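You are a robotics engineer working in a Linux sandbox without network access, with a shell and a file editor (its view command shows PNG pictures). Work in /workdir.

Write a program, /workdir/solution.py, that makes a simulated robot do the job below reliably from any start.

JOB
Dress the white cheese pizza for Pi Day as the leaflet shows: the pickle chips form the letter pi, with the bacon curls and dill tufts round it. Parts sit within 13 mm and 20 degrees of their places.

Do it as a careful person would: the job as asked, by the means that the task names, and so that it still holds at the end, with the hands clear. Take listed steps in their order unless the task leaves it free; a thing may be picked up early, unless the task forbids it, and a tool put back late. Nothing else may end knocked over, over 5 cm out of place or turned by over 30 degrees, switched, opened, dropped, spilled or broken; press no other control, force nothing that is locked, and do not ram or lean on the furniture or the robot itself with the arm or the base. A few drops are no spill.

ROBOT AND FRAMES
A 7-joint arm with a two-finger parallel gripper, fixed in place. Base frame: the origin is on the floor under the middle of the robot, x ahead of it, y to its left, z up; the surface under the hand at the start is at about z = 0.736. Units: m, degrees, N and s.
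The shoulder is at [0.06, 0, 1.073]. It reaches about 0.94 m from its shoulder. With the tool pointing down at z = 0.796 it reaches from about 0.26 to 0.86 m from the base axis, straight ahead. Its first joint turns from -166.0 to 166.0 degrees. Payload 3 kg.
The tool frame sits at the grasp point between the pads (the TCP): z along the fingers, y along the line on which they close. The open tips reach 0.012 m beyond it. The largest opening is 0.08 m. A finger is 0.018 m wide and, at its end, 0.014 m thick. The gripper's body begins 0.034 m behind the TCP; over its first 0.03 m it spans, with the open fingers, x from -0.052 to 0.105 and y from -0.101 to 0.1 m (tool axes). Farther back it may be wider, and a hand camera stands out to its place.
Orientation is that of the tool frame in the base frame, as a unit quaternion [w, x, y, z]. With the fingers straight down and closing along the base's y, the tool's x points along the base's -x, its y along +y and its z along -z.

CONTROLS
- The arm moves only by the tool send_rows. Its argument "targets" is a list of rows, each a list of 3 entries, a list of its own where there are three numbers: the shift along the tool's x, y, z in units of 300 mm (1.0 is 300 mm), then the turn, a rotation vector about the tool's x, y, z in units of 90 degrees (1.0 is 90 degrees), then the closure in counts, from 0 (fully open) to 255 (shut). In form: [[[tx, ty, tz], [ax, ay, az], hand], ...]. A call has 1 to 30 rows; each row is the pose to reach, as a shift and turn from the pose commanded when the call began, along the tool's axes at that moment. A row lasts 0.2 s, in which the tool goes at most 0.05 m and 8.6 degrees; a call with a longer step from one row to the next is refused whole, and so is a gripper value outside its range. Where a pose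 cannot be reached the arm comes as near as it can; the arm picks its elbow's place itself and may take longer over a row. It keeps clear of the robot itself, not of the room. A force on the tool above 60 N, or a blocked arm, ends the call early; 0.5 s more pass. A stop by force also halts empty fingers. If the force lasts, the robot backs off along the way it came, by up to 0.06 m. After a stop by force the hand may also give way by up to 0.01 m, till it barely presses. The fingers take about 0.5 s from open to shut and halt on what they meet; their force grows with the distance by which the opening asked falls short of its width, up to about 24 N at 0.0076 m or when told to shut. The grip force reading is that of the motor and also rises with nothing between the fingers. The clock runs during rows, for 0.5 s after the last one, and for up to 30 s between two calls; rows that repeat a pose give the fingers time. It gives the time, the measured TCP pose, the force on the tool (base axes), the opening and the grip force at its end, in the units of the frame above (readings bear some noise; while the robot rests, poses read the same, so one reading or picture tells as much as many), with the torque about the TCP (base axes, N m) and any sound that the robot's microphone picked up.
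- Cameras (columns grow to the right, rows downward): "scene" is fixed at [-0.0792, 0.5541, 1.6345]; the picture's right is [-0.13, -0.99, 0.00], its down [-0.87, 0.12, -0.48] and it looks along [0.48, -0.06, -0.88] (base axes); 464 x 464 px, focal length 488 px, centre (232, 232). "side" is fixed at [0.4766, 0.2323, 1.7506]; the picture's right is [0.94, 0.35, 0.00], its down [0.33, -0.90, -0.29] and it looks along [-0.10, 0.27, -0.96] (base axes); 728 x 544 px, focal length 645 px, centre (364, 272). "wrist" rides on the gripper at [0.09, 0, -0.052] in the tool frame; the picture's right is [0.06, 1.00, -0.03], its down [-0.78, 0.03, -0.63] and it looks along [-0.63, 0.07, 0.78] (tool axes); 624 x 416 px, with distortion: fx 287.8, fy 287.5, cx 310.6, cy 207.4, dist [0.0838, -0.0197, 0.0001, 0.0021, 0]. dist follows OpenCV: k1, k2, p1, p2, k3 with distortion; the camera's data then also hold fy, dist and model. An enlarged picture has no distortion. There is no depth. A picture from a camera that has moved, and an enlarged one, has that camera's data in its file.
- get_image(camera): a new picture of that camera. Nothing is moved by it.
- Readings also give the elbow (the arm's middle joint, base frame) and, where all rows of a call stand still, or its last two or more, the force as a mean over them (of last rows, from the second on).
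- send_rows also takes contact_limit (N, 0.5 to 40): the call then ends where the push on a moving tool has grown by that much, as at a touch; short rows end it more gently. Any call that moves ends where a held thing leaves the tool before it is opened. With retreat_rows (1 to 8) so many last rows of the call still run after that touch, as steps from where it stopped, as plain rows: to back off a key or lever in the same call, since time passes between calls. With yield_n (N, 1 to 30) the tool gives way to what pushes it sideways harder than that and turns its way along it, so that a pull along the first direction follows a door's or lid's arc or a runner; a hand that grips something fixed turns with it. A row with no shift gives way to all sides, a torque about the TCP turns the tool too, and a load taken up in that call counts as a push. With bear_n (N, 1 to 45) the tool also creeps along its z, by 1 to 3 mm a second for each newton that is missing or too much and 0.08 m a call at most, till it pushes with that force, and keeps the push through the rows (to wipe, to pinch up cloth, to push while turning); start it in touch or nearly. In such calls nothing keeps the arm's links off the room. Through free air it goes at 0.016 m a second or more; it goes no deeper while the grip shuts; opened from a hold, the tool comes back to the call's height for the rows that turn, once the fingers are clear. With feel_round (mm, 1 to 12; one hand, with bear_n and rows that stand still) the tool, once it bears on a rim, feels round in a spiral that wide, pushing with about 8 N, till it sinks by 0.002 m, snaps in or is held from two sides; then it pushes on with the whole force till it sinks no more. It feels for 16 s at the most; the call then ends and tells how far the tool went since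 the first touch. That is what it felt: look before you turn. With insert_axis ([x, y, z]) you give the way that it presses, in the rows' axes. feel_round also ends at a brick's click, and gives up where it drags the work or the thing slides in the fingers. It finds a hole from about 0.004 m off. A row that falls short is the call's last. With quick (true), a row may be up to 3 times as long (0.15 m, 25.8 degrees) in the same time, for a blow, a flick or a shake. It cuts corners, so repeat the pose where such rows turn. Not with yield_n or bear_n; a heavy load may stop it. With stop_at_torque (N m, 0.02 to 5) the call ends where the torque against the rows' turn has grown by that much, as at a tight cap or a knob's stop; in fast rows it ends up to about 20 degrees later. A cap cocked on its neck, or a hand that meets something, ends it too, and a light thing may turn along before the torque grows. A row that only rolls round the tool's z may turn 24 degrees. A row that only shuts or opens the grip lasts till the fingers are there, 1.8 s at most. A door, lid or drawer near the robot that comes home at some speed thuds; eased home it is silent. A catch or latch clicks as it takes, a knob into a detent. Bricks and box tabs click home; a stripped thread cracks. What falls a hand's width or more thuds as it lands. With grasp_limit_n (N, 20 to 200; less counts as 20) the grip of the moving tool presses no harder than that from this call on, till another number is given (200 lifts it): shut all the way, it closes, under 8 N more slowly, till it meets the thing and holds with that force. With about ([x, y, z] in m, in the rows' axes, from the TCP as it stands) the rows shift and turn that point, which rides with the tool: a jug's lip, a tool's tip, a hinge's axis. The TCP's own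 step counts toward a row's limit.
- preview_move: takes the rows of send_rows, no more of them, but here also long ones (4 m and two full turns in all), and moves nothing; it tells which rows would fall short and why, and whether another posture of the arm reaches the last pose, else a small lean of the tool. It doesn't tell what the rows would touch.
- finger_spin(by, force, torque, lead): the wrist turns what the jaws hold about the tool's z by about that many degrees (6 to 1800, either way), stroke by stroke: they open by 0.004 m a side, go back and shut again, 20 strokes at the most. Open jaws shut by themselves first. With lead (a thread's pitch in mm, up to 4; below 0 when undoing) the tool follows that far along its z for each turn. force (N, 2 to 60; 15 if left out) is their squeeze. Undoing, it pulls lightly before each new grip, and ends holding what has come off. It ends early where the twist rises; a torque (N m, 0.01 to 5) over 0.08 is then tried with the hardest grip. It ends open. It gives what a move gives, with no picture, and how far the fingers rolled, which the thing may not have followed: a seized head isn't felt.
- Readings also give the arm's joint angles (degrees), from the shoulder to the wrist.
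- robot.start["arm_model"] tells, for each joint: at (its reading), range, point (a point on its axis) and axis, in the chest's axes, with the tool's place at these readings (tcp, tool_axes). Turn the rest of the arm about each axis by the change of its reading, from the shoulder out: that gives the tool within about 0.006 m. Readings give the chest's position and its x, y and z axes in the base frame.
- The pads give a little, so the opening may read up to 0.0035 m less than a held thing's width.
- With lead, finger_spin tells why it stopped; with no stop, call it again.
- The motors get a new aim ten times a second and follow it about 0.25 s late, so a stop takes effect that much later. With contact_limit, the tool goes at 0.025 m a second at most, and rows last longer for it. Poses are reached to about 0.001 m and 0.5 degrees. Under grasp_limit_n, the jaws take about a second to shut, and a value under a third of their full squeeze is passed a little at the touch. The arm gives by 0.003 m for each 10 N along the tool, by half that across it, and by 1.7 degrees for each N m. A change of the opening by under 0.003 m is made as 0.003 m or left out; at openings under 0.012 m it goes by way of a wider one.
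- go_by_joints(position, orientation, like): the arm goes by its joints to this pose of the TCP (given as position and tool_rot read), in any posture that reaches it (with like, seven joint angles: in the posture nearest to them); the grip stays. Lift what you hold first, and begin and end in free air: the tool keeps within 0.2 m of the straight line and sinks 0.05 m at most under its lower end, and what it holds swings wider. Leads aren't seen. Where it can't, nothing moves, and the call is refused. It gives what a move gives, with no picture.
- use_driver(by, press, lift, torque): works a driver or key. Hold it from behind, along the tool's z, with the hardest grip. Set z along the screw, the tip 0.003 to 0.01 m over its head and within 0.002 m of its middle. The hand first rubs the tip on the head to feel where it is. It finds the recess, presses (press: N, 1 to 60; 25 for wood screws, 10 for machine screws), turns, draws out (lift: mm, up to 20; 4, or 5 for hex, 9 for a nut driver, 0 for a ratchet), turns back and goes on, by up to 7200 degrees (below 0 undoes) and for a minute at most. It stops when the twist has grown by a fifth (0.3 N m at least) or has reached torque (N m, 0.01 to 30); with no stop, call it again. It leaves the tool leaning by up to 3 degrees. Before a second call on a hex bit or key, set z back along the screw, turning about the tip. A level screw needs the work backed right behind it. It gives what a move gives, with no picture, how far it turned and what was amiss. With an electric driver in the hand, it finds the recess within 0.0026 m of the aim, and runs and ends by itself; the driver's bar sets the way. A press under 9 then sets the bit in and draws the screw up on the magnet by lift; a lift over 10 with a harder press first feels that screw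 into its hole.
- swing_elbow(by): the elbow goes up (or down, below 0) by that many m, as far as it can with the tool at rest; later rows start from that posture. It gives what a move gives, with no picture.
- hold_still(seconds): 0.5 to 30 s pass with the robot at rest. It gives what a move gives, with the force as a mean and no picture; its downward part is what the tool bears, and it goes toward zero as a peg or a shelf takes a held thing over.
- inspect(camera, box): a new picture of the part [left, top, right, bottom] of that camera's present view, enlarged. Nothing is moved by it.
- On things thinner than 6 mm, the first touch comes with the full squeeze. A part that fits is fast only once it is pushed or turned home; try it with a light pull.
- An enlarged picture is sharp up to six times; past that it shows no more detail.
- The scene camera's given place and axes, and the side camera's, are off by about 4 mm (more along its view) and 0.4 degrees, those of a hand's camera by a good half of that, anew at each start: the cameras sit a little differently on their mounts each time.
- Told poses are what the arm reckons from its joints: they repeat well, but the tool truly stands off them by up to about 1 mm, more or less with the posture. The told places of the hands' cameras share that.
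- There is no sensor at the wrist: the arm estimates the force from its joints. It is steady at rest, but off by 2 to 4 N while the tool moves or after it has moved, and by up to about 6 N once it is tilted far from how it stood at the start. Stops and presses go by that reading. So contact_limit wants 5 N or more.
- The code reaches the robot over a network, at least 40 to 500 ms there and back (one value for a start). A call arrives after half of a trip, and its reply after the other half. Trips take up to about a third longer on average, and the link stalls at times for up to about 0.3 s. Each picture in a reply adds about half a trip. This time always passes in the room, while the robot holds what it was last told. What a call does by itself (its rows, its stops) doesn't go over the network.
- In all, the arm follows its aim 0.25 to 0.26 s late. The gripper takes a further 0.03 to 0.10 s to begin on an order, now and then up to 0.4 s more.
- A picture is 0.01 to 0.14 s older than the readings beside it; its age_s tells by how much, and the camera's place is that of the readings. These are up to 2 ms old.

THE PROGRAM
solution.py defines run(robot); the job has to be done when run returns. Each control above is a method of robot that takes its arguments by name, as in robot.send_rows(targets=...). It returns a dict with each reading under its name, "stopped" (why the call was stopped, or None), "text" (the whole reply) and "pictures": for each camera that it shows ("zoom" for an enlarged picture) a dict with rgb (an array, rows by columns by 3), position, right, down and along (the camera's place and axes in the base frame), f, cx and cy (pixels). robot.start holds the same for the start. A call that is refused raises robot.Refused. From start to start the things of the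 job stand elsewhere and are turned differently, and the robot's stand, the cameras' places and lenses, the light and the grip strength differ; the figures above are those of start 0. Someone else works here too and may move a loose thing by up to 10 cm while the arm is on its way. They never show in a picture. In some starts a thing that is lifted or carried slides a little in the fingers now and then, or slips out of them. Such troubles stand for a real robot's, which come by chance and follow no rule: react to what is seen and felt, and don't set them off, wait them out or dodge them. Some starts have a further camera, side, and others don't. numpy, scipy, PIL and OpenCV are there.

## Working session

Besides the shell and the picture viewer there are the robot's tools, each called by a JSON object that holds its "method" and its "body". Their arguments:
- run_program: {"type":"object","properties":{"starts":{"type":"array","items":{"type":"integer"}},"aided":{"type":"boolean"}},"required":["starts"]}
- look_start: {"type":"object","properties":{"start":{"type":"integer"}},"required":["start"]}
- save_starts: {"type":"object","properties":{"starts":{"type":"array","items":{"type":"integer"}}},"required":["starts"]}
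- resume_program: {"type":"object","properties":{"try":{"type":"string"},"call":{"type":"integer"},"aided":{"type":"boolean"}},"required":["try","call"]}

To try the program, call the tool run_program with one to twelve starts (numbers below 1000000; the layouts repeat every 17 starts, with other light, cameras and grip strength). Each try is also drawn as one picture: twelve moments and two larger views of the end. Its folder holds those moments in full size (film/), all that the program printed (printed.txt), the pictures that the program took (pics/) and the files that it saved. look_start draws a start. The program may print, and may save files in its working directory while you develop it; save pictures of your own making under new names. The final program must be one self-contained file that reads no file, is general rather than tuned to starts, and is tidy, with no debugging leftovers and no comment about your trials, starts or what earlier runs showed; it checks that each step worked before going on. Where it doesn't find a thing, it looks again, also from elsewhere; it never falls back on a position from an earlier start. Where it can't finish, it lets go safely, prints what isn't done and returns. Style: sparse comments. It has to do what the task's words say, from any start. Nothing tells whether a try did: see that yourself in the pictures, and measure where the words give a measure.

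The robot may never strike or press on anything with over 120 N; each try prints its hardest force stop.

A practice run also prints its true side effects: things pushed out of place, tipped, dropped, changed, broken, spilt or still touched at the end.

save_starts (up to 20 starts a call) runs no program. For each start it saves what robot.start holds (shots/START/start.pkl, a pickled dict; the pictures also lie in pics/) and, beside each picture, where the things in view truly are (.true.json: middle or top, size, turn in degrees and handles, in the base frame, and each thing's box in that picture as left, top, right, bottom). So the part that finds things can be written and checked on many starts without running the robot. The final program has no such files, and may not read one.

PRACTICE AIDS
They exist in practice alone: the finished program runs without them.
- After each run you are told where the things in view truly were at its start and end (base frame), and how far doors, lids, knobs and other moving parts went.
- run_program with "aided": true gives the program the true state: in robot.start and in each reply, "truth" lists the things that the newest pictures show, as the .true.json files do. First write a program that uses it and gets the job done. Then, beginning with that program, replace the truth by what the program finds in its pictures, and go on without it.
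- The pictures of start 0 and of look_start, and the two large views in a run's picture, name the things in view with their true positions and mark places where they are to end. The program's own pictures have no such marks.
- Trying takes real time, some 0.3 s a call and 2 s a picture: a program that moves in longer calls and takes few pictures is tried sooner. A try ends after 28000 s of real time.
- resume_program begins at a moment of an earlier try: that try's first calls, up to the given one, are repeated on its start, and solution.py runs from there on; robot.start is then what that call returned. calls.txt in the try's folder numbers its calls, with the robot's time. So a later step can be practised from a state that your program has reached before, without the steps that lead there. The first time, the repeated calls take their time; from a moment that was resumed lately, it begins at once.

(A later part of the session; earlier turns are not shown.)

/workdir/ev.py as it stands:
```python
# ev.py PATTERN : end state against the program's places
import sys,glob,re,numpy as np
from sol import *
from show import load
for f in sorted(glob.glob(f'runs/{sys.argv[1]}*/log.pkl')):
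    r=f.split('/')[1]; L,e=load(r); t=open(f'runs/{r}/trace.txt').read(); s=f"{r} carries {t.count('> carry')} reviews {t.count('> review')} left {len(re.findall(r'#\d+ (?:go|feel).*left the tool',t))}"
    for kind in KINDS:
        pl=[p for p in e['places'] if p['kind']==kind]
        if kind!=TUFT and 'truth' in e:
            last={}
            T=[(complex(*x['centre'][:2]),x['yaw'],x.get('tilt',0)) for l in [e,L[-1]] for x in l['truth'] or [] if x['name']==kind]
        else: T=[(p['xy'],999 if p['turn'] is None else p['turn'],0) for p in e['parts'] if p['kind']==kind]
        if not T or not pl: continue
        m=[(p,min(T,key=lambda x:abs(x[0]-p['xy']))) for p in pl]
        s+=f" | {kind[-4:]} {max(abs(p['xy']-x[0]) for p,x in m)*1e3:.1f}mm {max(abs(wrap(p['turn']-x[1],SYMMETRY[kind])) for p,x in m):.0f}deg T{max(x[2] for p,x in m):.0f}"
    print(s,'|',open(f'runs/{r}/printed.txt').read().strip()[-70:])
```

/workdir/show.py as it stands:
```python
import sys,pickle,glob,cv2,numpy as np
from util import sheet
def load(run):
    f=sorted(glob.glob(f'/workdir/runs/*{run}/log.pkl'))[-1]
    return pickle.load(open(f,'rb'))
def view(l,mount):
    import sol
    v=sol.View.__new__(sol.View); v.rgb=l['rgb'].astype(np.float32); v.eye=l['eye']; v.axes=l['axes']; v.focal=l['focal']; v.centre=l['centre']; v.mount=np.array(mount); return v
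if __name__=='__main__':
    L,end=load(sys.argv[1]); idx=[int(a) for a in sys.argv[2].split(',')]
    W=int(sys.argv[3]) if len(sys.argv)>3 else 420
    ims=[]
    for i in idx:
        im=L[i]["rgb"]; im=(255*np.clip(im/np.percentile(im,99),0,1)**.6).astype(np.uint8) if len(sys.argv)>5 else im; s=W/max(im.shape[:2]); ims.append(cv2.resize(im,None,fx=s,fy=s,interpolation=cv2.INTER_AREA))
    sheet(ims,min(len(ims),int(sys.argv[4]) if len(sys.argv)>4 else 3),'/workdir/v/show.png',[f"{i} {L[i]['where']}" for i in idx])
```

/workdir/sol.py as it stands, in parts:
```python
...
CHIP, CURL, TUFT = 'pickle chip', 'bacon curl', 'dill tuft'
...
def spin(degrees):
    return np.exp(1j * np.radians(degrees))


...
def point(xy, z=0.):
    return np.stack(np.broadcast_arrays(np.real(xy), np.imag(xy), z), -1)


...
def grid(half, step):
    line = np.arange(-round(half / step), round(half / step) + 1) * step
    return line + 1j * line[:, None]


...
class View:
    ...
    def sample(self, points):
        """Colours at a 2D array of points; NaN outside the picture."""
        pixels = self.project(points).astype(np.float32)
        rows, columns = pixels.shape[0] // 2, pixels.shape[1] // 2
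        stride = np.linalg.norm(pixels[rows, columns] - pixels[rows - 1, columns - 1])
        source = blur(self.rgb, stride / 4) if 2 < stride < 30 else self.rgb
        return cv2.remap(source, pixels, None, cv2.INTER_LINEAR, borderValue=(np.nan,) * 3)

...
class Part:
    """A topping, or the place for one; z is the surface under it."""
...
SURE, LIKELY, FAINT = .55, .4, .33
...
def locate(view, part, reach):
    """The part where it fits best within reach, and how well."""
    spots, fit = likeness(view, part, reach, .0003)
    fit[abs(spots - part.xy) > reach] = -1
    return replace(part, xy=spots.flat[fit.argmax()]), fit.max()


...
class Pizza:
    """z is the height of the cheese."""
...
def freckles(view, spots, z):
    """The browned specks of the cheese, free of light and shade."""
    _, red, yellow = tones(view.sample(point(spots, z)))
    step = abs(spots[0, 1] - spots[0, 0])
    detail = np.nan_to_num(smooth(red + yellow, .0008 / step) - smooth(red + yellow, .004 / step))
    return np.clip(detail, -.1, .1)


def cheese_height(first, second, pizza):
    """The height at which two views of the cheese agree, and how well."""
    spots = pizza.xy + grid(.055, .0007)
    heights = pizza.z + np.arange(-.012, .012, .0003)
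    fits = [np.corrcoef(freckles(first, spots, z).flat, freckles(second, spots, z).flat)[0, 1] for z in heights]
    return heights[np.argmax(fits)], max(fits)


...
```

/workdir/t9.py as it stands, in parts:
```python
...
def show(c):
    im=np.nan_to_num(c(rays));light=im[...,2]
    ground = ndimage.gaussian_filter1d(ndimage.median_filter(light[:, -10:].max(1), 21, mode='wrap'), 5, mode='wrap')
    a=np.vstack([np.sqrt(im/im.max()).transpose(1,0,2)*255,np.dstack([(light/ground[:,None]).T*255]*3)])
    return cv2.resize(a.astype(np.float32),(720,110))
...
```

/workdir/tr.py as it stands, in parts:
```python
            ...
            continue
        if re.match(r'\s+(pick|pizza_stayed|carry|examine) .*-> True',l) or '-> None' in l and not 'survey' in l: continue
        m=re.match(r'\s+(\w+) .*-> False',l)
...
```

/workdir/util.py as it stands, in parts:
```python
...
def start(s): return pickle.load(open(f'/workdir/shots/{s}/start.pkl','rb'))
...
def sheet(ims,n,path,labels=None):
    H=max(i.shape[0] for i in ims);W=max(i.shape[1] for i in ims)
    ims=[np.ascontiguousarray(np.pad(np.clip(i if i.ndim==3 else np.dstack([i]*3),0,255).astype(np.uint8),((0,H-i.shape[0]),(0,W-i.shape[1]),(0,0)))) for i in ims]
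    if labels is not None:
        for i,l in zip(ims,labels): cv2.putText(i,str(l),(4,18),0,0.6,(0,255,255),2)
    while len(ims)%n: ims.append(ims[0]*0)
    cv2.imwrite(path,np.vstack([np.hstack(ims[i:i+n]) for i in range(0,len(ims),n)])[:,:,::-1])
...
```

```bash
cd /workdir && sed -i 's/(pick|pizza_stayed|carry|examine)/(pick|lower|pizza_stayed|carry|examine)/' tr.py && python tr.py 040_start41 19 31 | cut -c1-200
```

```text
examine  <curl .740,.417 tNone> @515s V90:.89/1
C curl .739,.417 t157 > .487,.573 c2.7 y46>227 tilt7 @522s V91:.80/1 f13.2 V92:.08/9 V94:.69/1
review  @550s measure_pizza V96 <pizza 0.4571,0.4977 z0.7649 R0.1474 t339.0> survey parts [13, 3, 3] unknown 3 boards 2 #297stand_back:
examine  <curl .527,.448 t339> @576s V103:.87/0
examine  <curl .378,.491 t-21> @580s V104:.86/1
examine  <curl .489,.574 t339> @583s V105:.84/1
C curl .378,.490 t355 > .378,.488 c0.2 y159>143 @586s V106:.80/2 f12.1 V107:.26/8 V109:.77/1
review  @608s measure_pizza V111 <pizza 0.4576,0.4977 z0.7649 R0.1480 t339.0> survey parts [13, 3, 3] unknown 3 boards 2
examine  <curl .527,.448 t336> @630s V118:.87/1
examine  <curl .489,.574 t337> @634s V119:.85/1
examine  <curl .380,.489 t339> @637s V120:.84/1
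examine  <tuft .735,.294 tNone> @640s V121:.88/1
```

{"method": "run_program", "body": {"starts": [42,43,44,45,46,47,48,49,50], "aided": true}}

```text
start 42: the program ran to its end; ended at 547 s after 386 calls; force stops 0; side effects: none; picture: runs/041_start42/film.png
truly, at the start (base frame, m): pickle chip middle [0.184, 0.565, 0.752], turned -41.0 degrees; pickle chip middle [0.144, 0.603, 0.752], turned -88.0 degrees; pickle chip middle [0.107, 0.64, 0.752], turned 152.0 degrees; pickle chip middle [0.074, 0.678, 0.752], turned -142.0 degrees; pickle chip middle [0.222, 0.604, 0.752], turned 97.0 degrees; pickle chip middle [0.185, 0.639, 0.752], turned -49.0 degrees; pickle chip middle [0.147, 0.677, 0.752], turned -26.0 degrees; pickle chip middle [0.111, 0.718, 0.752], turned 157.0 degrees; pickle chip middle [0.261, 0.64, 0.752], turned -144.0 degrees; pickle chip middle [0.225, 0.678, 0.752], turned 141.0 degrees; pickle chip middle [0.185, 0.714, 0.752], turned -45.0 degrees; pickle chip middle [0.148, 0.753, 0.752], turned -109.0 degrees; pickle chip middle [0.298, 0.676, 0.752], turned -172.0 degrees; bacon curl middle [0.614, 0.254, 0.755], turned 72.0 degrees; bacon curl middle [0.641, 0.339, 0.755], turned -106.0 degrees; bacon curl middle [0.68, 0.383, 0.755], turned 45.0 degrees
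truly, at the end (base frame, m): pickle chip middle [0.462, 0.579, 0.772], turned -76.0 degrees; pickle chip middle [0.488, 0.565, 0.772], turned -76.0 degrees; pickle chip middle [0.421, 0.456, 0.772], turned 107.0 degrees; pickle chip middle [0.495, 0.537, 0.772], turned -77.0 degrees; pickle chip middle [0.418, 0.427, 0.772], turned 103.0 degrees; pickle chip middle [0.437, 0.522, 0.772], turned -76.0 degrees; pickle chip middle [0.502, 0.506, 0.772], turned -77.0 degrees; pickle chip middle [0.45, 0.467, 0.772], turned 104.0 degrees; pickle chip middle [0.407, 0.522, 0.772], turned -76.0 degrees; pickle chip middle [0.509, 0.478, 0.772], turned 105.0 degrees; pickle chip middle [0.468, 0.526, 0.772], turned -75.0 degrees; pickle chip middle [0.479, 0.475, 0.772], turned -75.0 degrees; pickle chip middle [0.514, 0.451, 0.772], turned 102.0 degrees; bacon curl middle [0.458, 0.423, 0.774], turned -77.0 degrees; bacon curl middle [0.537, 0.515, 0.774], turned -79.0 degrees; bacon curl middle [0.414, 0.555, 0.774], turned -76.0 degrees
The pizza is dressed.

start 43: the program ran to its end; ended at 1388 s after 797 calls; force stops 0; side effects: none; picture: runs/041_start43/film.png
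truly, at the start (base frame, m): pickle chip middle [0.283, 0.511, 0.751], turned -41.0 degrees; pickle chip middle [0.243, 0.55, 0.751], turned -89.0 degrees; pickle chip middle [0.207, 0.588, 0.751], turned 151.0 degrees; pickle chip middle [0.173, 0.628, 0.751], turned -142.0 degrees; pickle chip middle [0.323, 0.55, 0.751], turned 96.0 degrees; pickle chip middle [0.285, 0.586, 0.751], turned -49.0 degrees; pickle chip middle [0.247, 0.625, 0.751], turned -27.0 degrees; pickle chip middle [0.212, 0.668, 0.751], turned 156.0 degrees; pickle chip middle [0.363, 0.586, 0.751], turned -145.0 degrees; pickle chip middle [0.327, 0.625, 0.751], turned 140.0 degrees; pickle chip middle [0.287, 0.663, 0.751], turned -46.0 degrees; pickle chip middle [0.25, 0.703, 0.751], turned -110.0 degrees; pickle chip middle [0.402, 0.622, 0.751], turned -173.0 degrees; bacon curl middle [0.751, 0.191, 0.753], turned 19.0 degrees; bacon curl middle [0.778, 0.285, 0.753], turned 137.0 degrees; bacon curl middle [0.773, 0.324, 0.753], turned -8.0 degrees
truly, at the end (base frame, m): pickle chip middle [0.636, 0.505, 0.77], turned -108.0 degrees; pickle chip middle [0.651, 0.48, 0.77], turned -108.0 degrees; pickle chip middle [0.519, 0.402, 0.77], turned 70.0 degrees; pickle chip middle [0.559, 0.487, 0.77], turned -106.0 degrees; pickle chip middle [0.539, 0.423, 0.77], turned 73.0 degrees; pickle chip middle [0.586, 0.471, 0.77], turned -109.0 degrees; pickle chip middle [0.641, 0.452, 0.77], turned -110.0 degrees; pickle chip middle [0.633, 0.424, 0.77], turned 72.0 degrees; pickle chip middle [0.612, 0.369, 0.77], turned -109.0 degrees; pickle chip middle [0.623, 0.397, 0.77], turned 72.0 degrees; pickle chip middle [0.595, 0.409, 0.77], turned -107.0 degrees; pickle chip middle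 [0.612, 0.459, 0.77], turned -108.0 degrees; pickle chip middle [0.567, 0.419, 0.77], turned -108.0 degrees; bacon curl middle [0.551, 0.37, 0.772], turned -109.0 degrees; bacon curl middle [0.665, 0.411, 0.772], turned -110.0 degrees; bacon curl middle [0.581, 0.509, 0.772], turned -110.0 degrees
Stopped, as some parts could not be put right. Not done: 1 x dill tuft.

start 44: the program ran to its end; ended at 569 s after 409 calls; force stops 0; side effects: none; picture: runs/041_start44/film.png
truly, at the start (base frame, m): pickle chip middle [0.339, 0.561, 0.754], turned -55.0 degrees; pickle chip middle [0.309, 0.608, 0.754], turned -103.0 degrees; pickle chip middle [0.282, 0.655, 0.754], turned 137.0 degrees; pickle chip middle [0.259, 0.702, 0.754], turned -156.0 degrees; pickle chip middle [0.387, 0.589, 0.754], turned 83.0 degrees; pickle chip middle [0.359, 0.634, 0.754], turned -63.0 degrees; pickle chip middle [0.331, 0.682, 0.754], turned -41.0 degrees; pickle chip middle [0.306, 0.732, 0.754], turned 143.0 degrees; pickle chip middle [0.436, 0.616, 0.754], turned -159.0 degrees; pickle chip middle [0.409, 0.662, 0.754], turned 126.0 degrees; pickle chip middle [0.379, 0.709, 0.754], turned -59.0 degrees; pickle chip middle [0.353, 0.757, 0.754], turned -124.0 degrees; pickle chip middle [0.482, 0.641, 0.754], turned 173.0 degrees; bacon curl middle [0.757, 0.202, 0.757], turned -110.0 degrees; bacon curl middle [0.8, 0.239, 0.757], turned -158.0 degrees; bacon curl middle [0.851, 0.315, 0.757], turned -118.0 degrees
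truly, at the end (base frame, m): pickle chip middle [0.471, 0.367, 0.776], turned -105.0 degrees; pickle chip middle [0.585, 0.498, 0.776], turned -101.0 degrees; pickle chip middle [0.49, 0.394, 0.776], turned 81.0 degrees; pickle chip middle [0.58, 0.345, 0.776], turned -100.0 degrees; pickle chip middle [0.607, 0.472, 0.776], turned 82.0 degrees; pickle chip middle [0.586, 0.377, 0.776], turned -100.0 degrees; pickle chip middle [0.599, 0.442, 0.776], turned -100.0 degrees; pickle chip middle [0.52, 0.394, 0.776], turned 81.0 degrees; pickle chip middle [0.592, 0.409, 0.776], turned -100.0 degrees; pickle chip middle [0.564, 0.445, 0.776], turned 80.0 degrees; pickle chip middle [0.552, 0.387, 0.776], turned -99.0 degrees; pickle chip middle [0.533, 0.454, 0.776], turned -98.0 degrees; pickle chip middle [0.505, 0.466, 0.776], turned -100.0 degrees; bacon curl middle [0.509, 0.339, 0.778], turned -100.0 degrees; bacon curl middle [0.632, 0.403, 0.778], turned -101.0 degrees; bacon curl middle [0.522, 0.497, 0.778], turned -111.0 degrees
The pizza is dressed.

start 45: the program ran to its end; ended at 569 s after 399 calls; force stops 0; side effects: none; picture: runs/041_start45/film.png
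truly, at the start (base frame, m): pickle chip middle [0.211, 0.597, 0.746], turned -43.0 degrees; pickle chip middle [0.169, 0.64, 0.746], turned -90.0 degrees; pickle chip middle [0.131, 0.682, 0.746], turned 149.0 degrees; pickle chip middle [0.096, 0.724, 0.746], turned -144.0 degrees; pickle chip middle [0.254, 0.638, 0.746], turned 95.0 degrees; pickle chip middle [0.215, 0.678, 0.746], turned -51.0 degrees; pickle chip middle [0.175, 0.72, 0.746], turned -28.0 degrees; pickle chip middle [0.138, 0.766, 0.746], turned 155.0 degrees; pickle chip middle [0.297, 0.676, 0.746], turned -146.0 degrees; pickle chip middle [0.26, 0.718, 0.746], turned 139.0 degrees; pickle chip middle [0.218, 0.759, 0.746], turned -47.0 degrees; pickle chip middle [0.18, 0.803, 0.746], turned -111.0 degrees; pickle chip middle [0.34, 0.713, 0.746], turned -175.0 degrees; bacon curl middle [0.649, 0.306, 0.749], turned -69.0 degrees; bacon curl middle [0.674, 0.362, 0.749], turned -95.0 degrees; bacon curl middle [0.718, 0.372, 0.749], turned 15.0 degrees
truly, at the end (base frame, m): pickle chip middle [0.397, 0.553, 0.767], turned -25.0 degrees; pickle chip middle [0.424, 0.565, 0.767], turned 155.0 degrees; pickle chip middle [0.467, 0.439, 0.767], turned 155.0 degrees; pickle chip middle [0.452, 0.553, 0.767], turned 155.0 degrees; pickle chip middle [0.489, 0.416, 0.767], turned 151.0 degrees; pickle chip middle [0.509, 0.523, 0.767], turned -25.0 degrees; pickle chip middle [0.482, 0.538, 0.767], turned -28.0 degrees; pickle chip middle [0.441, 0.522, 0.767], turned 155.0 degrees; pickle chip middle [0.536, 0.509, 0.767], turned 153.0 degrees; pickle chip middle [0.405, 0.471, 0.767], turned 155.0 degrees; pickle chip middle [0.491, 0.497, 0.767], turned -25.0 degrees; pickle chip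 middle [0.477, 0.469, 0.767], turned 156.0 degrees; pickle chip middle [0.425, 0.495, 0.767], turned 155.0 degrees; bacon curl middle [0.524, 0.441, 0.769], turned -27.0 degrees; bacon curl middle [0.384, 0.497, 0.769], turned -25.0 degrees; bacon curl middle [0.499, 0.57, 0.769], turned -32.0 degrees
The pizza is dressed.

start 46: the program ran to its end; ended at 646 s after 465 calls; force stops 0; side effects: none; picture: runs/041_start46/film.png
truly, at the start (base frame, m): pickle chip middle [0.239, 0.605, 0.759], turned -38.0 degrees; pickle chip middle [0.194, 0.643, 0.759], turned -85.0 degrees; pickle chip middle [0.153, 0.682, 0.759], turned 154.0 degrees; pickle chip middle [0.115, 0.721, 0.759], turned -139.0 degrees; pickle chip middle [0.278, 0.649, 0.759], turned 100.0 degrees; pickle chip middle [0.236, 0.685, 0.759], turned -46.0 degrees; pickle chip middle [0.193, 0.723, 0.759], turned -23.0 degrees; pickle chip middle [0.153, 0.766, 0.759], turned 160.0 degrees; pickle chip middle [0.318, 0.69, 0.759], turned -141.0 degrees; pickle chip middle [0.277, 0.728, 0.759], turned 143.0 degrees; pickle chip middle [0.233, 0.765, 0.759], turned -42.0 degrees; pickle chip middle [0.191, 0.805, 0.759], turned -106.0 degrees; pickle chip middle [0.356, 0.73, 0.759], turned -170.0 degrees; bacon curl middle [0.593, 0.309, 0.762], turned 74.0 degrees; bacon curl middle [0.631, 0.324, 0.762], turned 92.0 degrees; bacon curl middle [0.669, 0.346, 0.762], turned -32.0 degrees
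truly, at the end (base frame, m): pickle chip middle [0.42, 0.507, 0.778], turned 10.0 degrees; pickle chip middle [0.434, 0.533, 0.778], turned -170.0 degrees; pickle chip middle [0.532, 0.459, 0.778], turned -169.0 degrees; pickle chip middle [0.464, 0.537, 0.778], turned -170.0 degrees; pickle chip middle [0.565, 0.454, 0.778], turned -174.0 degrees; pickle chip middle [0.494, 0.542, 0.778], turned 9.0 degrees; pickle chip middle [0.523, 0.547, 0.778], turned 11.0 degrees; pickle chip middle [0.471, 0.449, 0.778], turned -170.0 degrees; pickle chip middle [0.55, 0.551, 0.778], turned -170.0 degrees; pickle chip middle [0.474, 0.478, 0.778], turned -169.0 degrees; pickle chip middle [0.472, 0.508, 0.778], turned 9.0 degrees; pickle chip middle [0.529, 0.487, 0.778], turned -171.0 degrees; pickle chip middle [0.525, 0.516, 0.778], turned -168.0 degrees; bacon curl middle [0.578, 0.497, 0.78], turned 8.0 degrees; bacon curl middle [0.441, 0.457, 0.78], turned 7.0 degrees; bacon curl middle [0.49, 0.577, 0.78], turned 8.0 degrees
The pizza is dressed.

start 47: the program ran to its end; ended at 624 s after 448 calls; force stops 0; side effects: none; picture: runs/041_start47/film.png
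truly, at the start (base frame, m): pickle chip middle [0.293, 0.513, 0.747], turned -50.0 degrees; pickle chip middle [0.259, 0.558, 0.747], turned -98.0 degrees; pickle chip middle [0.229, 0.603, 0.747], turned 142.0 degrees; pickle chip middle [0.201, 0.648, 0.747], turned -151.0 degrees; pickle chip middle [0.339, 0.546, 0.747], turned 87.0 degrees; pickle chip middle [0.307, 0.589, 0.747], turned -58.0 degrees; pickle chip middle [0.275, 0.634, 0.747], turned -36.0 degrees; pickle chip middle [0.246, 0.682, 0.747], turned 147.0 degrees; pickle chip middle [0.385, 0.576, 0.747], turned -154.0 degrees; pickle chip middle [0.355, 0.621, 0.747], turned 131.0 degrees; pickle chip middle [0.321, 0.665, 0.747], turned -55.0 degrees; pickle chip middle [0.29, 0.711, 0.747], turned -119.0 degrees; pickle chip middle [0.43, 0.606, 0.747], turned 178.0 degrees; bacon curl middle [0.64, 0.197, 0.75], turned 118.0 degrees; bacon curl middle [0.695, 0.235, 0.75], turned -31.0 degrees; bacon curl middle [0.728, 0.28, 0.75], turned -136.0 degrees
truly, at the end (base frame, m): pickle chip middle [0.556, 0.34, 0.769], turned -36.0 degrees; pickle chip middle [0.481, 0.496, 0.769], turned -33.0 degrees; pickle chip middle [0.536, 0.365, 0.769], turned 146.0 degrees; pickle chip middle [0.594, 0.447, 0.769], turned 146.0 degrees; pickle chip middle [0.516, 0.5, 0.769], turned 146.0 degrees; pickle chip middle [0.62, 0.427, 0.769], turned -34.0 degrees; pickle chip middle [0.541, 0.484, 0.769], turned -35.0 degrees; pickle chip middle [0.478, 0.408, 0.769], turned 147.0 degrees; pickle chip middle [0.567, 0.465, 0.769], turned 146.0 degrees; pickle chip middle [0.553, 0.394, 0.769], turned 146.0 degrees; pickle chip middle [0.523, 0.455, 0.769], turned -35.0 degrees; pickle chip middle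 [0.572, 0.422, 0.769], turned 147.0 degrees; pickle chip middle [0.501, 0.429, 0.769], turned 147.0 degrees; bacon curl middle [0.596, 0.36, 0.772], turned -36.0 degrees; bacon curl middle [0.459, 0.439, 0.772], turned -41.0 degrees; bacon curl middle [0.591, 0.498, 0.772], turned -39.0 degrees
The pizza is dressed.

start 48: the program ran to its end; ended at 1635 s after 955 calls; force stops 0; side effects: none; picture: runs/041_start48/film.png
truly, at the start (base frame, m): pickle chip middle [0.257, 0.559, 0.746], turned -33.0 degrees; pickle chip middle [0.209, 0.594, 0.746], turned -81.0 degrees; pickle chip middle [0.165, 0.629, 0.746], turned 159.0 degrees; pickle chip middle [0.124, 0.665, 0.746], turned -134.0 degrees; pickle chip middle [0.293, 0.606, 0.746], turned 105.0 degrees; pickle chip middle [0.248, 0.639, 0.746], turned -41.0 degrees; pickle chip middle [0.202, 0.674, 0.746], turned -19.0 degrees; pickle chip middle [0.158, 0.713, 0.746], turned 165.0 degrees; pickle chip middle [0.33, 0.65, 0.746], turned -137.0 degrees; pickle chip middle [0.286, 0.685, 0.746], turned 148.0 degrees; pickle chip middle [0.238, 0.719, 0.746], turned -37.0 degrees; pickle chip middle [0.193, 0.756, 0.746], turned -102.0 degrees; pickle chip middle [0.365, 0.694, 0.746], turned -165.0 degrees; bacon curl middle [0.679, 0.333, 0.747], turned 24.0 degrees; bacon curl middle [0.714, 0.401, 0.747], turned 95.0 degrees; bacon curl middle [0.799, 0.419, 0.747], turned 108.0 degrees
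truly, at the end (base frame, m): pickle chip middle [0.485, 0.56, 0.765], turned -34.0 degrees; pickle chip middle [0.518, 0.566, 0.765], turned -32.0 degrees; pickle chip middle [0.611, 0.43, 0.769], turned 155.0 degrees; pickle chip middle [0.505, 0.5, 0.765], turned 147.0 degrees; pickle chip middle [0.554, 0.47, 0.765], turned 146.0 degrees; pickle chip middle [0.481, 0.479, 0.765], turned -32.0 degrees; pickle chip middle [0.563, 0.533, 0.765], turned -33.0 degrees; pickle chip middle [0.615, 0.496, 0.765], turned 147.0 degrees; pickle chip middle [0.541, 0.548, 0.765], turned -34.0 degrees; pickle chip middle [0.59, 0.522, 0.765], turned 146.0 degrees; pickle chip middle [0.524, 0.523, 0.765], turned -34.0 degrees; pickle chip middle [0.541, 0.445, 0.765], turned -35.0 degrees; pickle chip middle [0.56, 0.42, 0.765], turned 148.0 degrees; bacon curl middle [0.616, 0.453, 0.767], turned -37.0 degrees; bacon curl middle [0.584, 0.563, 0.767], turned -34.0 degrees; bacon curl middle [0.461, 0.511, 0.767], turned -33.0 degrees
Stopped, as some parts could not be put right. Not done: 1 x pickle chip, 1 x bacon curl, 1 x dill tuft.

start 49: the program ran to its end; ended at 587 s after 395 calls; force stops 0; side effects: none; picture: runs/041_start49/film.png
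truly, at the start (base frame, m): pickle chip middle [0.266, 0.567, 0.747], turned -45.0 degrees; pickle chip middle [0.224, 0.613, 0.747], turned -93.0 degrees; pickle chip middle [0.187, 0.659, 0.747], turned 147.0 degrees; pickle chip middle [0.152, 0.705, 0.747], turned -146.0 degrees; pickle chip middle [0.313, 0.607, 0.747], turned 92.0 degrees; pickle chip middle [0.274, 0.651, 0.747], turned -53.0 degrees; pickle chip middle [0.235, 0.697, 0.747], turned -31.0 degrees; pickle chip middle [0.198, 0.747, 0.747], turned 152.0 degrees; pickle chip middle [0.36, 0.645, 0.747], turned -149.0 degrees; pickle chip middle [0.323, 0.69, 0.747], turned 136.0 degrees; pickle chip middle [0.282, 0.735, 0.747], turned -50.0 degrees; pickle chip middle [0.244, 0.783, 0.747], turned -114.0 degrees; pickle chip middle [0.406, 0.681, 0.747], turned -177.0 degrees; bacon curl middle [0.665, 0.292, 0.748], turned -70.0 degrees; bacon curl middle [0.717, 0.298, 0.748], turned -42.0 degrees; bacon curl middle [0.798, 0.329, 0.748], turned -75.0 degrees
truly, at the end (base frame, m): pickle chip middle [0.465, 0.483, 0.766], turned -4.0 degrees; pickle chip middle [0.485, 0.504, 0.766], turned 178.0 degrees; pickle chip middle [0.568, 0.409, 0.766], turned 177.0 degrees; pickle chip middle [0.515, 0.501, 0.766], turned 175.0 degrees; pickle chip middle [0.596, 0.397, 0.766], turned 175.0 degrees; pickle chip middle [0.573, 0.499, 0.766], turned -4.0 degrees; pickle chip middle [0.544, 0.501, 0.766], turned -4.0 degrees; pickle chip middle [0.512, 0.444, 0.766], turned 178.0 degrees; pickle chip middle [0.602, 0.496, 0.766], turned 176.0 degrees; pickle chip middle [0.503, 0.415, 0.766], turned 178.0 degrees; pickle chip middle [0.515, 0.473, 0.766], turned -3.0 degrees; pickle chip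 middle [0.567, 0.44, 0.766], turned 178.0 degrees; pickle chip middle [0.568, 0.469, 0.766], turned 177.0 degrees; bacon curl middle [0.618, 0.437, 0.768], turned -5.0 degrees; bacon curl middle [0.473, 0.43, 0.768], turned -3.0 degrees; bacon curl middle [0.548, 0.538, 0.768], turned -4.0 degrees
The pizza is dressed.

start 50: the program ran to its end; ended at 712 s after 442 calls; force stops 0; side effects: none; picture: runs/041_start50/film.png
truly, at the start (base frame, m): pickle chip middle [0.238, 0.563, 0.745], turned -24.0 degrees; pickle chip middle [0.189, 0.588, 0.745], turned -72.0 degrees; pickle chip middle [0.144, 0.614, 0.745], turned 168.0 degrees; pickle chip middle [0.101, 0.641, 0.745], turned -126.0 degrees; pickle chip middle [0.264, 0.61, 0.745], turned 113.0 degrees; pickle chip middle [0.219, 0.634, 0.745], turned -32.0 degrees; pickle chip middle [0.172, 0.66, 0.745], turned -10.0 degrees; pickle chip middle [0.126, 0.69, 0.745], turned 173.0 degrees; pickle chip middle [0.292, 0.656, 0.745], turned -128.0 degrees; pickle chip middle [0.247, 0.682, 0.745], turned 157.0 degrees; pickle chip middle [0.198, 0.706, 0.745], turned -29.0 degrees; pickle chip middle [0.152, 0.734, 0.745], turned -93.0 degrees; pickle chip middle [0.318, 0.701, 0.745], turned -156.0 degrees; bacon curl middle [0.622, 0.307, 0.748], turned 3.0 degrees; bacon curl middle [0.659, 0.348, 0.748], turned -53.0 degrees; bacon curl middle [0.731, 0.418, 0.748], turned 8.0 degrees
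truly, at the end (base frame, m): pickle chip middle [0.421, 0.54, 0.766], turned -6.0 degrees; pickle chip middle [0.447, 0.565, 0.766], turned -5.0 degrees; pickle chip middle [0.557, 0.439, 0.766], turned 173.0 degrees; pickle chip middle [0.527, 0.455, 0.766], turned 173.0 degrees; pickle chip middle [0.506, 0.555, 0.766], turned 174.0 degrees; pickle chip middle [0.539, 0.551, 0.766], turned -6.0 degrees; pickle chip middle [0.57, 0.547, 0.766], turned -6.0 degrees; pickle chip middle [0.476, 0.559, 0.766], turned 173.0 degrees; pickle chip middle [0.457, 0.464, 0.766], turned 174.0 degrees; pickle chip middle [0.469, 0.495, 0.766], turned 174.0 degrees; pickle chip middle [0.527, 0.487, 0.766], turned -5.0 degrees; pickle chip middle [0.474, 0.526, 0.766], turned 174.0 degrees; pickle chip middle [0.531, 0.519, 0.766], turned 174.0 degrees; bacon curl middle [0.579, 0.478, 0.769], turned -9.0 degrees; bacon curl middle [0.426, 0.483, 0.769], turned -8.0 degrees; bacon curl middle [0.512, 0.591, 0.769], turned -7.0 degrees
The pizza is dressed.
```

```bash
cd /workdir; python ev.py 041; python tr.py 041_start43 | grep -v "^examine  <curl\|C chip\|^review" | sed -n '5,26p' | cut -c1-170; echo; python tr.py 041_start48 | grep -v "^examine  <curl" | sed -n '15,46p' | cut -c1-170
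```

```text
041_start42 carries 19 reviews 3 left 0 | chip 4.3mm 4deg T0 | curl 4.7mm 2deg T0 | tuft 5.6mm 3deg T0 | The pizza is dressed.
041_start43 carries 20 reviews 14 left 0 | chip 5.2mm 3deg T0 | curl 3.6mm 1deg T0 | tuft 146.2mm 2deg T0 | topped, as some parts could not be put right. Not done: 1 x dill tuft.
041_start44 carries 20 reviews 3 left 0 | chip 5.4mm 5deg T0 | curl 1.5mm 11deg T0 | tuft 6.8mm 2deg T0 | The pizza is dressed.
041_start45 carries 20 reviews 3 left 0 | chip 5.4mm 3deg T0 | curl 3.4mm 6deg T0 | tuft 7.3mm 2deg T0 | The pizza is dressed.
041_start46 carries 22 reviews 5 left 0 | chip 5.1mm 3deg T0 | curl 3.3mm 2deg T0 | tuft 5.0mm 2deg T0 | The pizza is dressed.
041_start47 carries 21 reviews 3 left 0 | chip 4.2mm 2deg T0 | curl 1.0mm 6deg T0 | tuft 4.5mm 3deg T0 | The pizza is dressed.
041_start48 carries 28 reviews 20 left 0 | chip 30.9mm 2deg T0 | curl 23.7mm 4deg T0 | tuft 11.5mm 4deg T0 | e put right. Not done: 1 x pickle chip, 1 x bacon curl, 1 x dill tuft.
041_start49 carries 19 reviews 3 left 0 | chip 4.5mm 2deg T0 | curl 4.2mm 1deg T0 | tuft 5.1mm 1deg T0 | The pizza is dressed.
041_start50 carries 21 reviews 4 left 1 | chip 6.2mm 2deg T0 | curl 2.6mm 2deg T0 | tuft 4.7mm 3deg T0 | The pizza is dressed.
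examine  <tuft .806,.182 tNone> @574s V106:.89/3
C tuft .804,.180 t185 > .668,.450 c5.9 y52>118 drop4 @578s V107:.89/1 f12.9 V108:.08/12 V110:.77/3
examine  <tuft .665,.450 tNone> @602s V111:.83/2
examine  <tuft .836,.236 tNone> @605s V112:.89/3
C tuft .834,.234 t136 > .734,.207 c9.3 y3>3 tilt7 @609s V113:.88/1 f13.9 V114:.09/7 V115:.87/1
examine  <tuft .733,.207 tNone> @634s V116:.90/0
C tuft .733,.207 t138 > .646,.376 c4.7 y-1>112 drop4 @638s V117:.88/1 f23.9 V118:.09/10 V120:.86/2
examine  <tuft .648,.376 tNone> @664s V121:.88/1
examine  <tuft .863,.295 tNone> @666s V122:.89/3
C tuft .861,.293 t354 > .522,.460 c50.1 y182>79 tilt-23 drop4 @670s V123:.88/0 V124:.10/12 V126:-0.04/6
examine  <tuft .522,.460 tNone> @694s V127:.06/7 EXAMINE-NO CARRY-NO
examine  <tuft .647,.376 t249> @739s V145:.88/0
examine  <tuft .667,.452 t252> @742s V146:.83/2
examine  <tuft .936,.366 tNone> @744s #405go: ODD ['out of reach, approached as far as the arm can: row 9 (row 9: the arm is stretched; #406go: ODD ['out of reach, approa
let_go  @753s
examine  <tuft .647,.376 t249> @805s V164:.88/0
examine  <tuft .667,.452 t252> @807s V165:.80/3
examine  <tuft .936,.366 tNone> @810s #444go: ODD ['out of reach, approached as far as the arm can: row 9 (row 9: the arm is stretched; #445go: ODD ['out of reach, approa
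let_go  @819s
examine  <tuft .647,.376 t249> @867s V183:.88/0
examine  <tuft .667,.453 t252> @869s V184:.84/2
examine  <tuft .647,.376 t249> @914s V202:.89/0

review  @415s measure_pizza V73 <pizza 0.4941,0.5265 z0.7566 R0.1399 t308.0> survey parts [13, 3, 3] unknown 8 boards 2
C curl .680,.333 t23 > .527,.455 c2.8 y166>91 @440s V81:.83/1 f8.6 V82:.08/10 #251feel:TOUCH #253feel:TOUCH V84:.84/4
C curl .714,.401 t95 > .556,.574 c1.1 y170>23 @469s V86:.86/1 f8.7 V87:.10/7 V89:.78/4
C curl .799,.419 t107 > .249,.562 c11.6 y192>233 tilt-23 @499s V91:.88/1 #278feel:TOUCH f9.2 V92:.06/12 #284feel:TOUCH V93:.81/1
C curl .249,.563 t149 > .423,.560 c3.1 y-19>141 @523s V94:.87/3 f8.9 V95:.11/12 #299feel:TOUCH #301feel:TOUCH V97:.83/4
review  @557s measure_pizza V99 <pizza 0.4947,0.5265 z0.7566 R0.1399 t308.0> survey parts [13, 3, 3] unknown 4 boards 2
examine  <tuft .704,.307 tNone> @587s V109:.90/5
C tuft .709,.306 t152 > .576,.539 c4.2 y15>171 drop4 @591s V110:.89/0 f6.3 V111:.16/2 V113:.85/2
examine  <tuft .574,.539 tNone> @618s V114:.87/4
examine  <tuft .761,.339 tNone> @620s V115:.90/5
C tuft .766,.338 t104 > .524,.599 c6.7 y152>-4 drop4 @624s V116:.88/0 f9.7 V117:.12/11 f0.7 V119:.84/3
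examine  <tuft .527,.598 tNone> @649s V120:.88/3
examine  <tuft .818,.377 tNone> @655s V121:.89/6
C tuft .824,.377 t323 > .434,.482 c8.8 y192>177 tilt-23 @660s V122:.89/0 f7.2 V123:.12/11 #372feel:TOUCH #374feel:TOUCH LOWER-NO
put_back  @684s CARRY-NO
review  @695s measure_pizza V126 <pizza 0.5418,0.4991 z0.7566 R0.1399 t327.0> survey parts [13, 3, 3] unknown 8 boards 2
examine  <tuft .616,.536 t327> @727s V136:.88/3
examine  <tuft .546,.575 t329> @729s V137:.81/3
C chip .563,.479 t20 > .250,.562 c11.9 y98>125 @732s V138:.69/2 #407set_hand:LEFT V139:.23/11 V140:.85/1
C chip .592,.459 t21 > .212,.592 c7.8 y151>186 @756s V141:.77/6 PICK-NO CARRY-NO
review  @759s measure_pizza V143 <pizza 0.5412,0.4994 z0.7566 R0.1399 t327.0> survey parts [13, 3, 3] unknown 3 boards 2 #429stand_back:
examine  <tuft .615,.536 t331> @794s V153:.88/2
examine  <tuft .544,.575 t331> @796s V154:.81/2
C chip .565,.503 t121 > .212,.592 c9.1 y67>98 @799s V155:.62/2 #447feel:TOUCH f9.9 V156:.25/10 V157:.87/3
C chip .592,.459 t21 > .176,.622 c7.7 y147>185 @822s V158:.75/5 f2.6 V159:.16/6 V160:.86/4
examine  <tuft .817,.377 tNone> @847s V161:.89/4
C tuft .821,.377 t322 > .499,.437 c8.3 y192>197 tilt-23 @852s V162:.89/1 f8.2 V163:.13/12 #482feel:TOUCH #484feel:TOUCH V165:.89/3
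examine  <tuft .496,.437 tNone> @878s V166:.87/2
review  @880s measure_pizza V168 <pizza 0.5423,0.5009 z0.7566 R0.1399 t327.0> survey parts [13, 3, 3] unknown 1 boards 2
examine  <tuft .617,.538 t330> @911s V178:.87/4
examine  <tuft .497,.438 t327> @914s V179:.87/1
examine  <tuft .547,.577 t331> @917s V180:.80/3
```

```bash
cd /workdir && python tr.py 041_start48 0 15 | cut -c1-400; grep -n -A22 "carry  <tuft 0.82" runs/041_start48/trace.txt | head -24 | cut -c1-200; python show.py 041_start48 99,124,126,143 500 2 g; python - <<'EOF'
import pickle,glob
s=pickle.load(open(sorted(glob.glob('/workdir/shots/*/start.pkl'))[0],'rb'))
m=s['arm_model']; print([j['range'] for j in m['joints']] if 'joints' in m else m)
EOF
```

```text
 #1find_pizza: find_pizza <pizza 0.4900,0.5250 z0.7650 R0.1400 t0.0> measure_pizza V4 <pizza 0.4944,0.5241 z0.7650 R0.1377 t308.0> survey parts [13, 3, 3] unknown 19 boards 2 #27feel:TOUCH #29feel:TOUCH touch 0.3207+0.7204j 0.7513 0.7408 measure_pizza V16 <pizza 0.4944,0.5236 z0.7566 R0.1399 t308.0> #39stand_back: survey parts [
C chip .257,.558 t146 > .460,.597 c1.0 y141>123 @94s V20:.87/1 f0.5 V21:.13/10 V23:.83/4
C chip .209,.593 t98 > .493,.593 c2.9 y102>132 @121s V24:.86/2 f0.8 V25:.05/12 V27:.82/4
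C chip .164,.628 t158 > .484,.441 c4.3 y111>81 @144s V28:.88/2 f12.1 V29:.06/11 V31:.82/4
C chip .292,.605 t103 > .471,.474 c2.1 y103>128 @168s V32:.86/2 V33:.06/0 V35:.82/3
C chip .247,.638 t138 > .434,.523 c0.3 y48>38 @191s V36:.86/2 f2.6 V37:.07/9 V39:.83/2
C chip .122,.665 t45 > .462,.535 c1.8 y131>34 @215s V40:.90/1 f1.5 V41:.06/10 V43:.83/3
C chip .201,.673 t160 > .527,.549 c0.4 y72>40 @240s V44:.87/2 f1.0 V45:.08/3 V47:.82/3
C chip .329,.650 t42 > .508,.573 c1.3 y41>127 @264s V48:.81/2 f0.9 V49:.11/12 V51:.70/3
C chip .157,.713 t163 > .564,.502 c0.6 y164>129 @287s V52:.89/0 V53:.10/10 V55:.84/3
C chip .285,.685 t147 > .544,.526 c1.2 y146>127 @317s V56:.89/0 f2.9 V57:.08/9 V59:.82/3
C chip .238,.719 t141 > .488,.553 c1.6 y54>41 @342s V60:.86/2 f1.7 V61:.07/10 V63:.74/2
C chip .362,.693 t14 > .496,.491 c0.5 y104>38 @366s V64:.86/3 f1.1 V65:.06/7 V67:.81/4
C chip .193,.756 t77 > .522,.511 c1.7 y166>217 @388s V68:.89/1 f1.8 V69:.06/12 V71:.80/4
review  @415s measure_pizza V73 <pizza 0.4941,0.5265 z0.7566 R0.1399 t308.0> survey parts [13, 3, 3] unknown 8 boards 2
267:> carry  <tuft 0.8242,0.3776 z0.7408 t323> <tuft 0.4345,0.4823 z0.7566 t308> c8.8 y192>177 tilt-23 drop0 @660s
268-    locate[pick] V122 fit 0.89 off -0.3-0.3j
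269-  lower  [  0.8193   0.3763   0.7538 192.2952 -23.    ] -> True
270-    #366 set_hand w20.2/18.5 f7.2 F[-2. -1.  2.] q[  19   78   15   47  -31   36 -150]  
271-    locate[pick] V123 fit 0.12 off 10.5+3.6j
272-  pick  <tuft 0.8242,0.3776 z0.7408 t323> 192.2952 -23 -> True
273-  pizza_stayed  V124 0.4345+0.4823j -> True
274-    #372 feel w20.3/18.5 f7.2 F[1. 3. 3.] q[ 56  36  -4 117 -51  21 -76] ODD ["stopped in row 6: the force on the tool changed by as much as was asked; the commanded pose now lies on the row's lin
275-    #374 feel w20.3/18.5 f7.4 F[-1.  1.  0.] q[ 56  36  -4 117 -51  21 -76] ODD ["stopped in row 5: the force on the tool changed by as much as was asked; the commanded pose now lies on the row's 
276-  lower  [  0.4298   0.4825   0.7711 177.2952 -23.    ] -> False
277-> put_back  @684s
278-  lower  [  0.8187   0.3762   0.7553 192.2952 -23.    ] -> True
279-    #378 set_hand w27.4/27.3 f0.1 F[0. 0. 1.] q[  18   78   17   48  -34   36 -149]  
280-  put_back  -> None
281-  carry  -> False
282-> review  @695s
283-  measure_pizza  -> V126 <pizza 0.5418,0.4991 z0.7566 R0.1399 t327.0>
284-  survey  -> None parts [13, 3, 3] unknown 8 boards 2 mount [ 0.0002 -0.0003 -0.      0.0009  0.     -0.0017]
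285-> examine  <curl 0.5854,0.5639 z0.7566 t328> @717s
286-    locate[examine] V133 fit 0.85 off -1.8-2.7j
287-  examine  -> True
288-> examine  <curl 0.4610,0.5110 z0.7566 tNone> @722s
289-    locate[examine] V134 fit 0.84 off -0.3-2.7j
--
{'at': [19.52, -12.46, 1.08, 137.32, 0.27, 55.16, 20.42], 'range': [[-164.0, 164.0], [-99.0, 99.0], [-164.0, 164.0], [6.0, 174.0], [-164.0, 164.0], [-33.0, 179.0], [-209.0, 119.0]], 'point': [[0.06, 0.0, 0.0], [0.06, 0.0, 0.0], [-0.0042, -0.0228, 0.3086], [0.0712, 0.0056, 0.3264], [0.4105, 0.1324, 0.1746], [0.4105, 0.1324, 0.1746], [0.4929, 0.1631, 0.0675]], 'axis': [[0.0, 0.0, 1.0], [-0.3342, 0.9425, 0.0], [-0.2033, -0.0721, 0.9765], [-0.3515, 0.9362, -0.0041], [0.769, 0.2863, -0.5716], [-0.349, 0.9371, -0.0002], [-0.0003, -0.0003, -1.0]], 'slides': [False, False, False, False, False, False, False], 'tcp': [0.4929, 0.163, -0.0325], 'tool_axes': [[-1.0, -0.0001, 0.0003], [-0.0001, 1.0, -0.0003], [-0.0003, -0.0003, -1.0]]}
```

View /workdir/v/show.png

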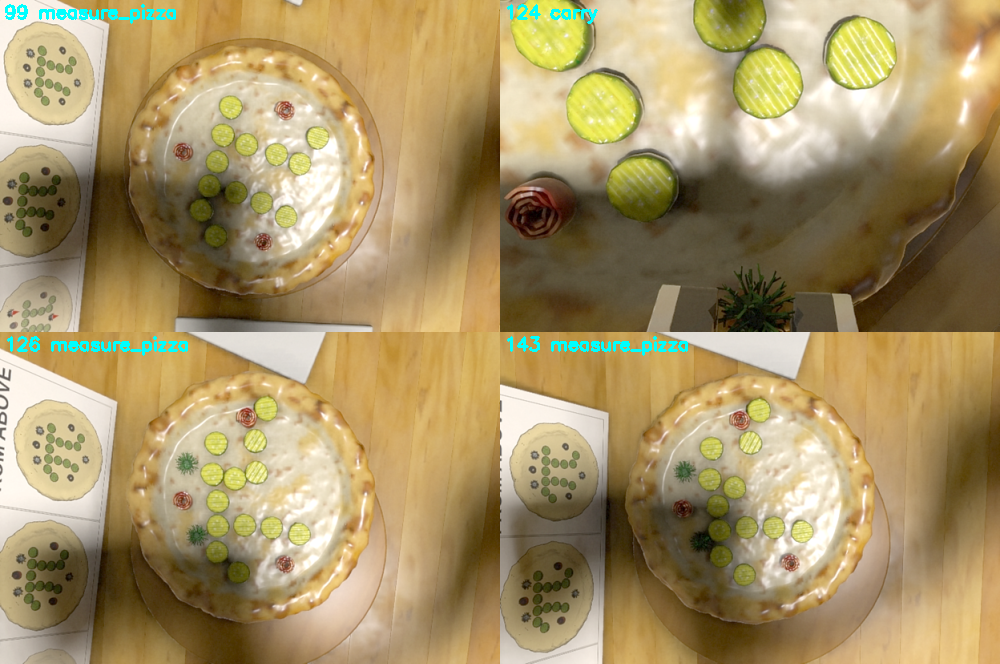

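```bash
cd /workdir && cat > t24.py <<'EOF'
import glob,sys,numpy as np
from sol import *
from show import load,view
for f in sorted(sum((glob.glob(f'runs/{p}*/log.pkl') for p in sys.argv[1:]),[])):
    r=f.split('/')[1]; L,e=load(r)
    zb=np.median([x['foot_top_z'][0] for x in e['truth0'] if x['name']==CHIP]); zc=np.median([x['foot_top_z'][0] for x in e['truth']+L[-1]['truth'] if x['name']==CHIP])
    out=[]
    for l in L:
        if l['where']=='calibrate':
            v=view(l,e['mount']); d=[]
            for x in l['truth']:
                if x['name']==CHIP:
                    p=Part(CHIP,complex(*x['centre'][:2]),zb,e['places'][0]['radius']); s,q=locate(v,p,.012)
                    if q>SURE: d.append((s.xy-p.xy)*spin(-l['pose'][3]))
            out.append(f'{np.mean(d)*1e3:.1f}({len(d)})')
    print(r[4:],f"board {(e['board_z']-zb)*1e3:.1f} cheese {(e['pizza']['z']-zc)*1e3:.1f} true rise {(zc-zb)*1e3:.0f} R {e['pizza']['radius']*1e3:.0f}",(e['mount']*1e3).round(1),' '.join(out))
EOF
python t24.py 033 040 041
```

```text
start34 board -0.6 cheese -0.5 true rise 19 R 144 [-0.   2.   0.5  0.   0.8  0.5] -0.9+0.2j(13) -0.5-0.8j(9) -1.2+0.3j(12) 0.3-0.1j(11) -0.2+0.4j(10)
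start35 board 0.3 cheese -0.4 true rise 21 R 143 [ 0.7  0.7 -0.5  0.3  4.9 -5. ] 0.6-0.5j(13) 0.7-0.1j(10) 0.3-0.5j(12) 0.7+0.1j(11) -0.1+0.1j(10)
start37 board -0.2 cheese 0.7 true rise 20 R 142 [-2.1 -2.  -2.  -1.8  6.2 -8.2] 0.0+0.1j(13) -0.2-0.2j(10) -0.3-0.1j(11) 0.3-0.3j(12) 0.2+0.2j(9)
start38 board 0.3 cheese 0.8 true rise 18 R 138 [ 0.7  0.2  3.3 -3.1 -2.7  3.8] 0.8-0.2j(13) 0.2+0.2j(8) 0.7-0.0j(11) 0.5-0.1j(11) 0.1-0.1j(9)
start39 board 0.4 cheese 0.2 true rise 19 R 152 [ 0.4 -1.3 -1.2  0.   1.6  1.3] 0.8+0.2j(13) -0.1+0.2j(10) 0.5+0.1j(12) -0.1-0.2j(12) 0.2-0.1j(9)
start40 board 1.2 cheese 0.4 true rise 22 R 157 [ 0.4 -0.5 -5.4 -2.7 -2.2 -0.6] 2.2-1.4j(13) 2.5-0.0j(10) 1.6-2.1j(12) 0.5+0.7j(11) -0.5-0.3j(11)
start35 board 0.5 cheese -0.5 true rise 21 R 143 [ 0.8  0.6 -0.8 -0.4  5.2 -7.3] 0.8-0.5j(13) 0.6+0.1j(10) 0.3-0.5j(12) 0.7+0.2j(11) -0.2+0.1j(10)
start40 board 0.9 cheese 0.4 true rise 22 R 157 [ 0.7 -1.  -5.3 -3.7 -3.7 -1. ] 1.9-1.6j(13) 2.2+0.2j(10) 1.4-1.7j(12) 0.2+0.8j(11) -0.7-0.4j(11)
start41 board -0.1 cheese -0.1 true rise 20 R 148 [ 0.2 -1.7  2.4 -1.5 -0.4  1.5] -0.2+1.1j(13) -1.2-0.2j(9) -0.4+1.1j(12) 0.4-1.1j(11) 0.5+0.2j(10)
start42 board 0.4 cheese 0.2 true rise 19 R 139 [ 0.7 -1.4  1.8 -3.7  2.5 -1.2] 0.5-0.0j(13) 0.2+0.1j(11) 0.1-0.0j(12) 0.7-0.1j(11) 0.2-0.2j(11)
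start43 board -0.4 cheese 0.0 true rise 19 R 137 [ 0.3 -2.9 -2.3 -2.1 -0.4 -3.8] -0.5+0.1j(13) -0.4-0.3j(11) -0.6+0.1j(12) 0.0+0.1j(12) -0.2+0.3j(11)
start44 board -0.3 cheese -0.4 true rise 21 R 154 [ 0.1 -0.5  0.4 -0.6  3.2 -4.8] 0.0-1.8j(13) 1.8-0.1j(10) -0.2-1.7j(12) -0.3+1.7j(11) -1.9+0.2j(10)
start45 board 0.2 cheese -0.4 true rise 20 R 146 [ 0.9 -1.2  2.6 -0.4 -2.3  2.9] 0.4-0.3j(13) 0.1+0.1j(10) 0.1-0.1j(12) -0.2+0.2j(11) -0.1-0.3j(10)
start46 board 0.1 cheese -1.0 true rise 19 R 139 [ 1.1  1.2 -2.5 -4.5  3.4 -2.6] 0.6+0.6j(13) -0.5+0.3j(10) 0.4+0.6j(12) 0.1-0.8j(11) 0.9-0.2j(11)
start47 board 0.4 cheese -0.7 true rise 22 R 155 [-1.6  1.8 -3.4  1.6  0.8 -5.6] 1.1+0.2j(13) 0.0+0.3j(10) 0.6+0.2j(12) -0.1-0.3j(11) 0.2-0.3j(10)
start48 board -0.2 cheese -3.4 true rise 19 R 140 [ 0.2 -0.3 -0.   0.9  0.  -1.7] -0.1+0.2j(13) -0.2+0.5j(11) -0.5-0.0j(12) 0.1-0.9j(11) -0.4+0.5j(10)
start49 board 0.8 cheese -0.7 true rise 20 R 138 [ 0.6  0.4 -0.2 -1.9  2.8  0.2] 0.6+0.4j(13) -0.0-0.3j(11) 0.1+0.5j(12) 0.6-0.3j(11) 0.7+0.2j(11)
start50 board -0.3 cheese -0.7 true rise 21 R 149 [ 2.4 -1.5  2.2 -5.8 -2.7 -3.4] 0.1-0.1j(13) -0.4-0.1j(11) -0.0+0.1j(13) -0.3+0.1j(12) -0.5-0.0j(10)
```

```bash
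cd /workdir && cat > t25.py <<'EOF'
import glob,sys,numpy as np
from sol import *
from show import load,view
from util import sheet
for f in sorted(sum((glob.glob(f'runs/{p}*/log.pkl') for p in sys.argv[1:]),[])):
    r=f.split('/')[1]; L,e=load(r)
    zc=np.median([x['foot_top_z'][0] for x in e['truth']+L[-1]['truth'] if x['name']==CHIP])
    V=[view(l,e['mount']) for l in L if l['where']=='measure_cheese']
    pz=Pizza(**e['pizza']); pz.z=e['board_z']+.02
    if '48' in r: pz.xy=.4944+.524j
    z,fit=cheese_height(*V[-2:],pz); print(r,len(V),round((z-zc)*1e3,1),round(fit,2))
    if '48' in r:
        sp=pz.xy+grid(.055,.0007)
        print([round(np.corrcoef(freckles(V[0],sp,zc+d).flat,freckles(V[1],sp,zc+d).flat)[0,1],2).item() for d in np.arange(-.006,.003,.001)])
        g=pz.xy+grid(.15,.0007)
        sheet([np.nan_to_num(v.sample(point(g,zc))) for v in V]+[np.dstack([128+1200*freckles(v,g,zc) for v in (V[0],V[1],V[1])])],3,'v/show.png',[0,1,2])
EOF
python t25.py 041
```

```text
041_start42 2 0.2 0.96
041_start43 2 0.0 0.98
041_start44 2 -0.4 0.97
041_start45 2 -0.4 0.91
041_start46 2 -1.0 0.83
041_start47 2 -0.7 0.97
041_start48 2 -3.4 0.75
[0.4, 0.59, 0.72, 0.74, 0.61, 0.41, 0.23, 0.11, 0.05]
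041_start49 2 -0.7 0.93
041_start50 2 -0.7 0.98
```

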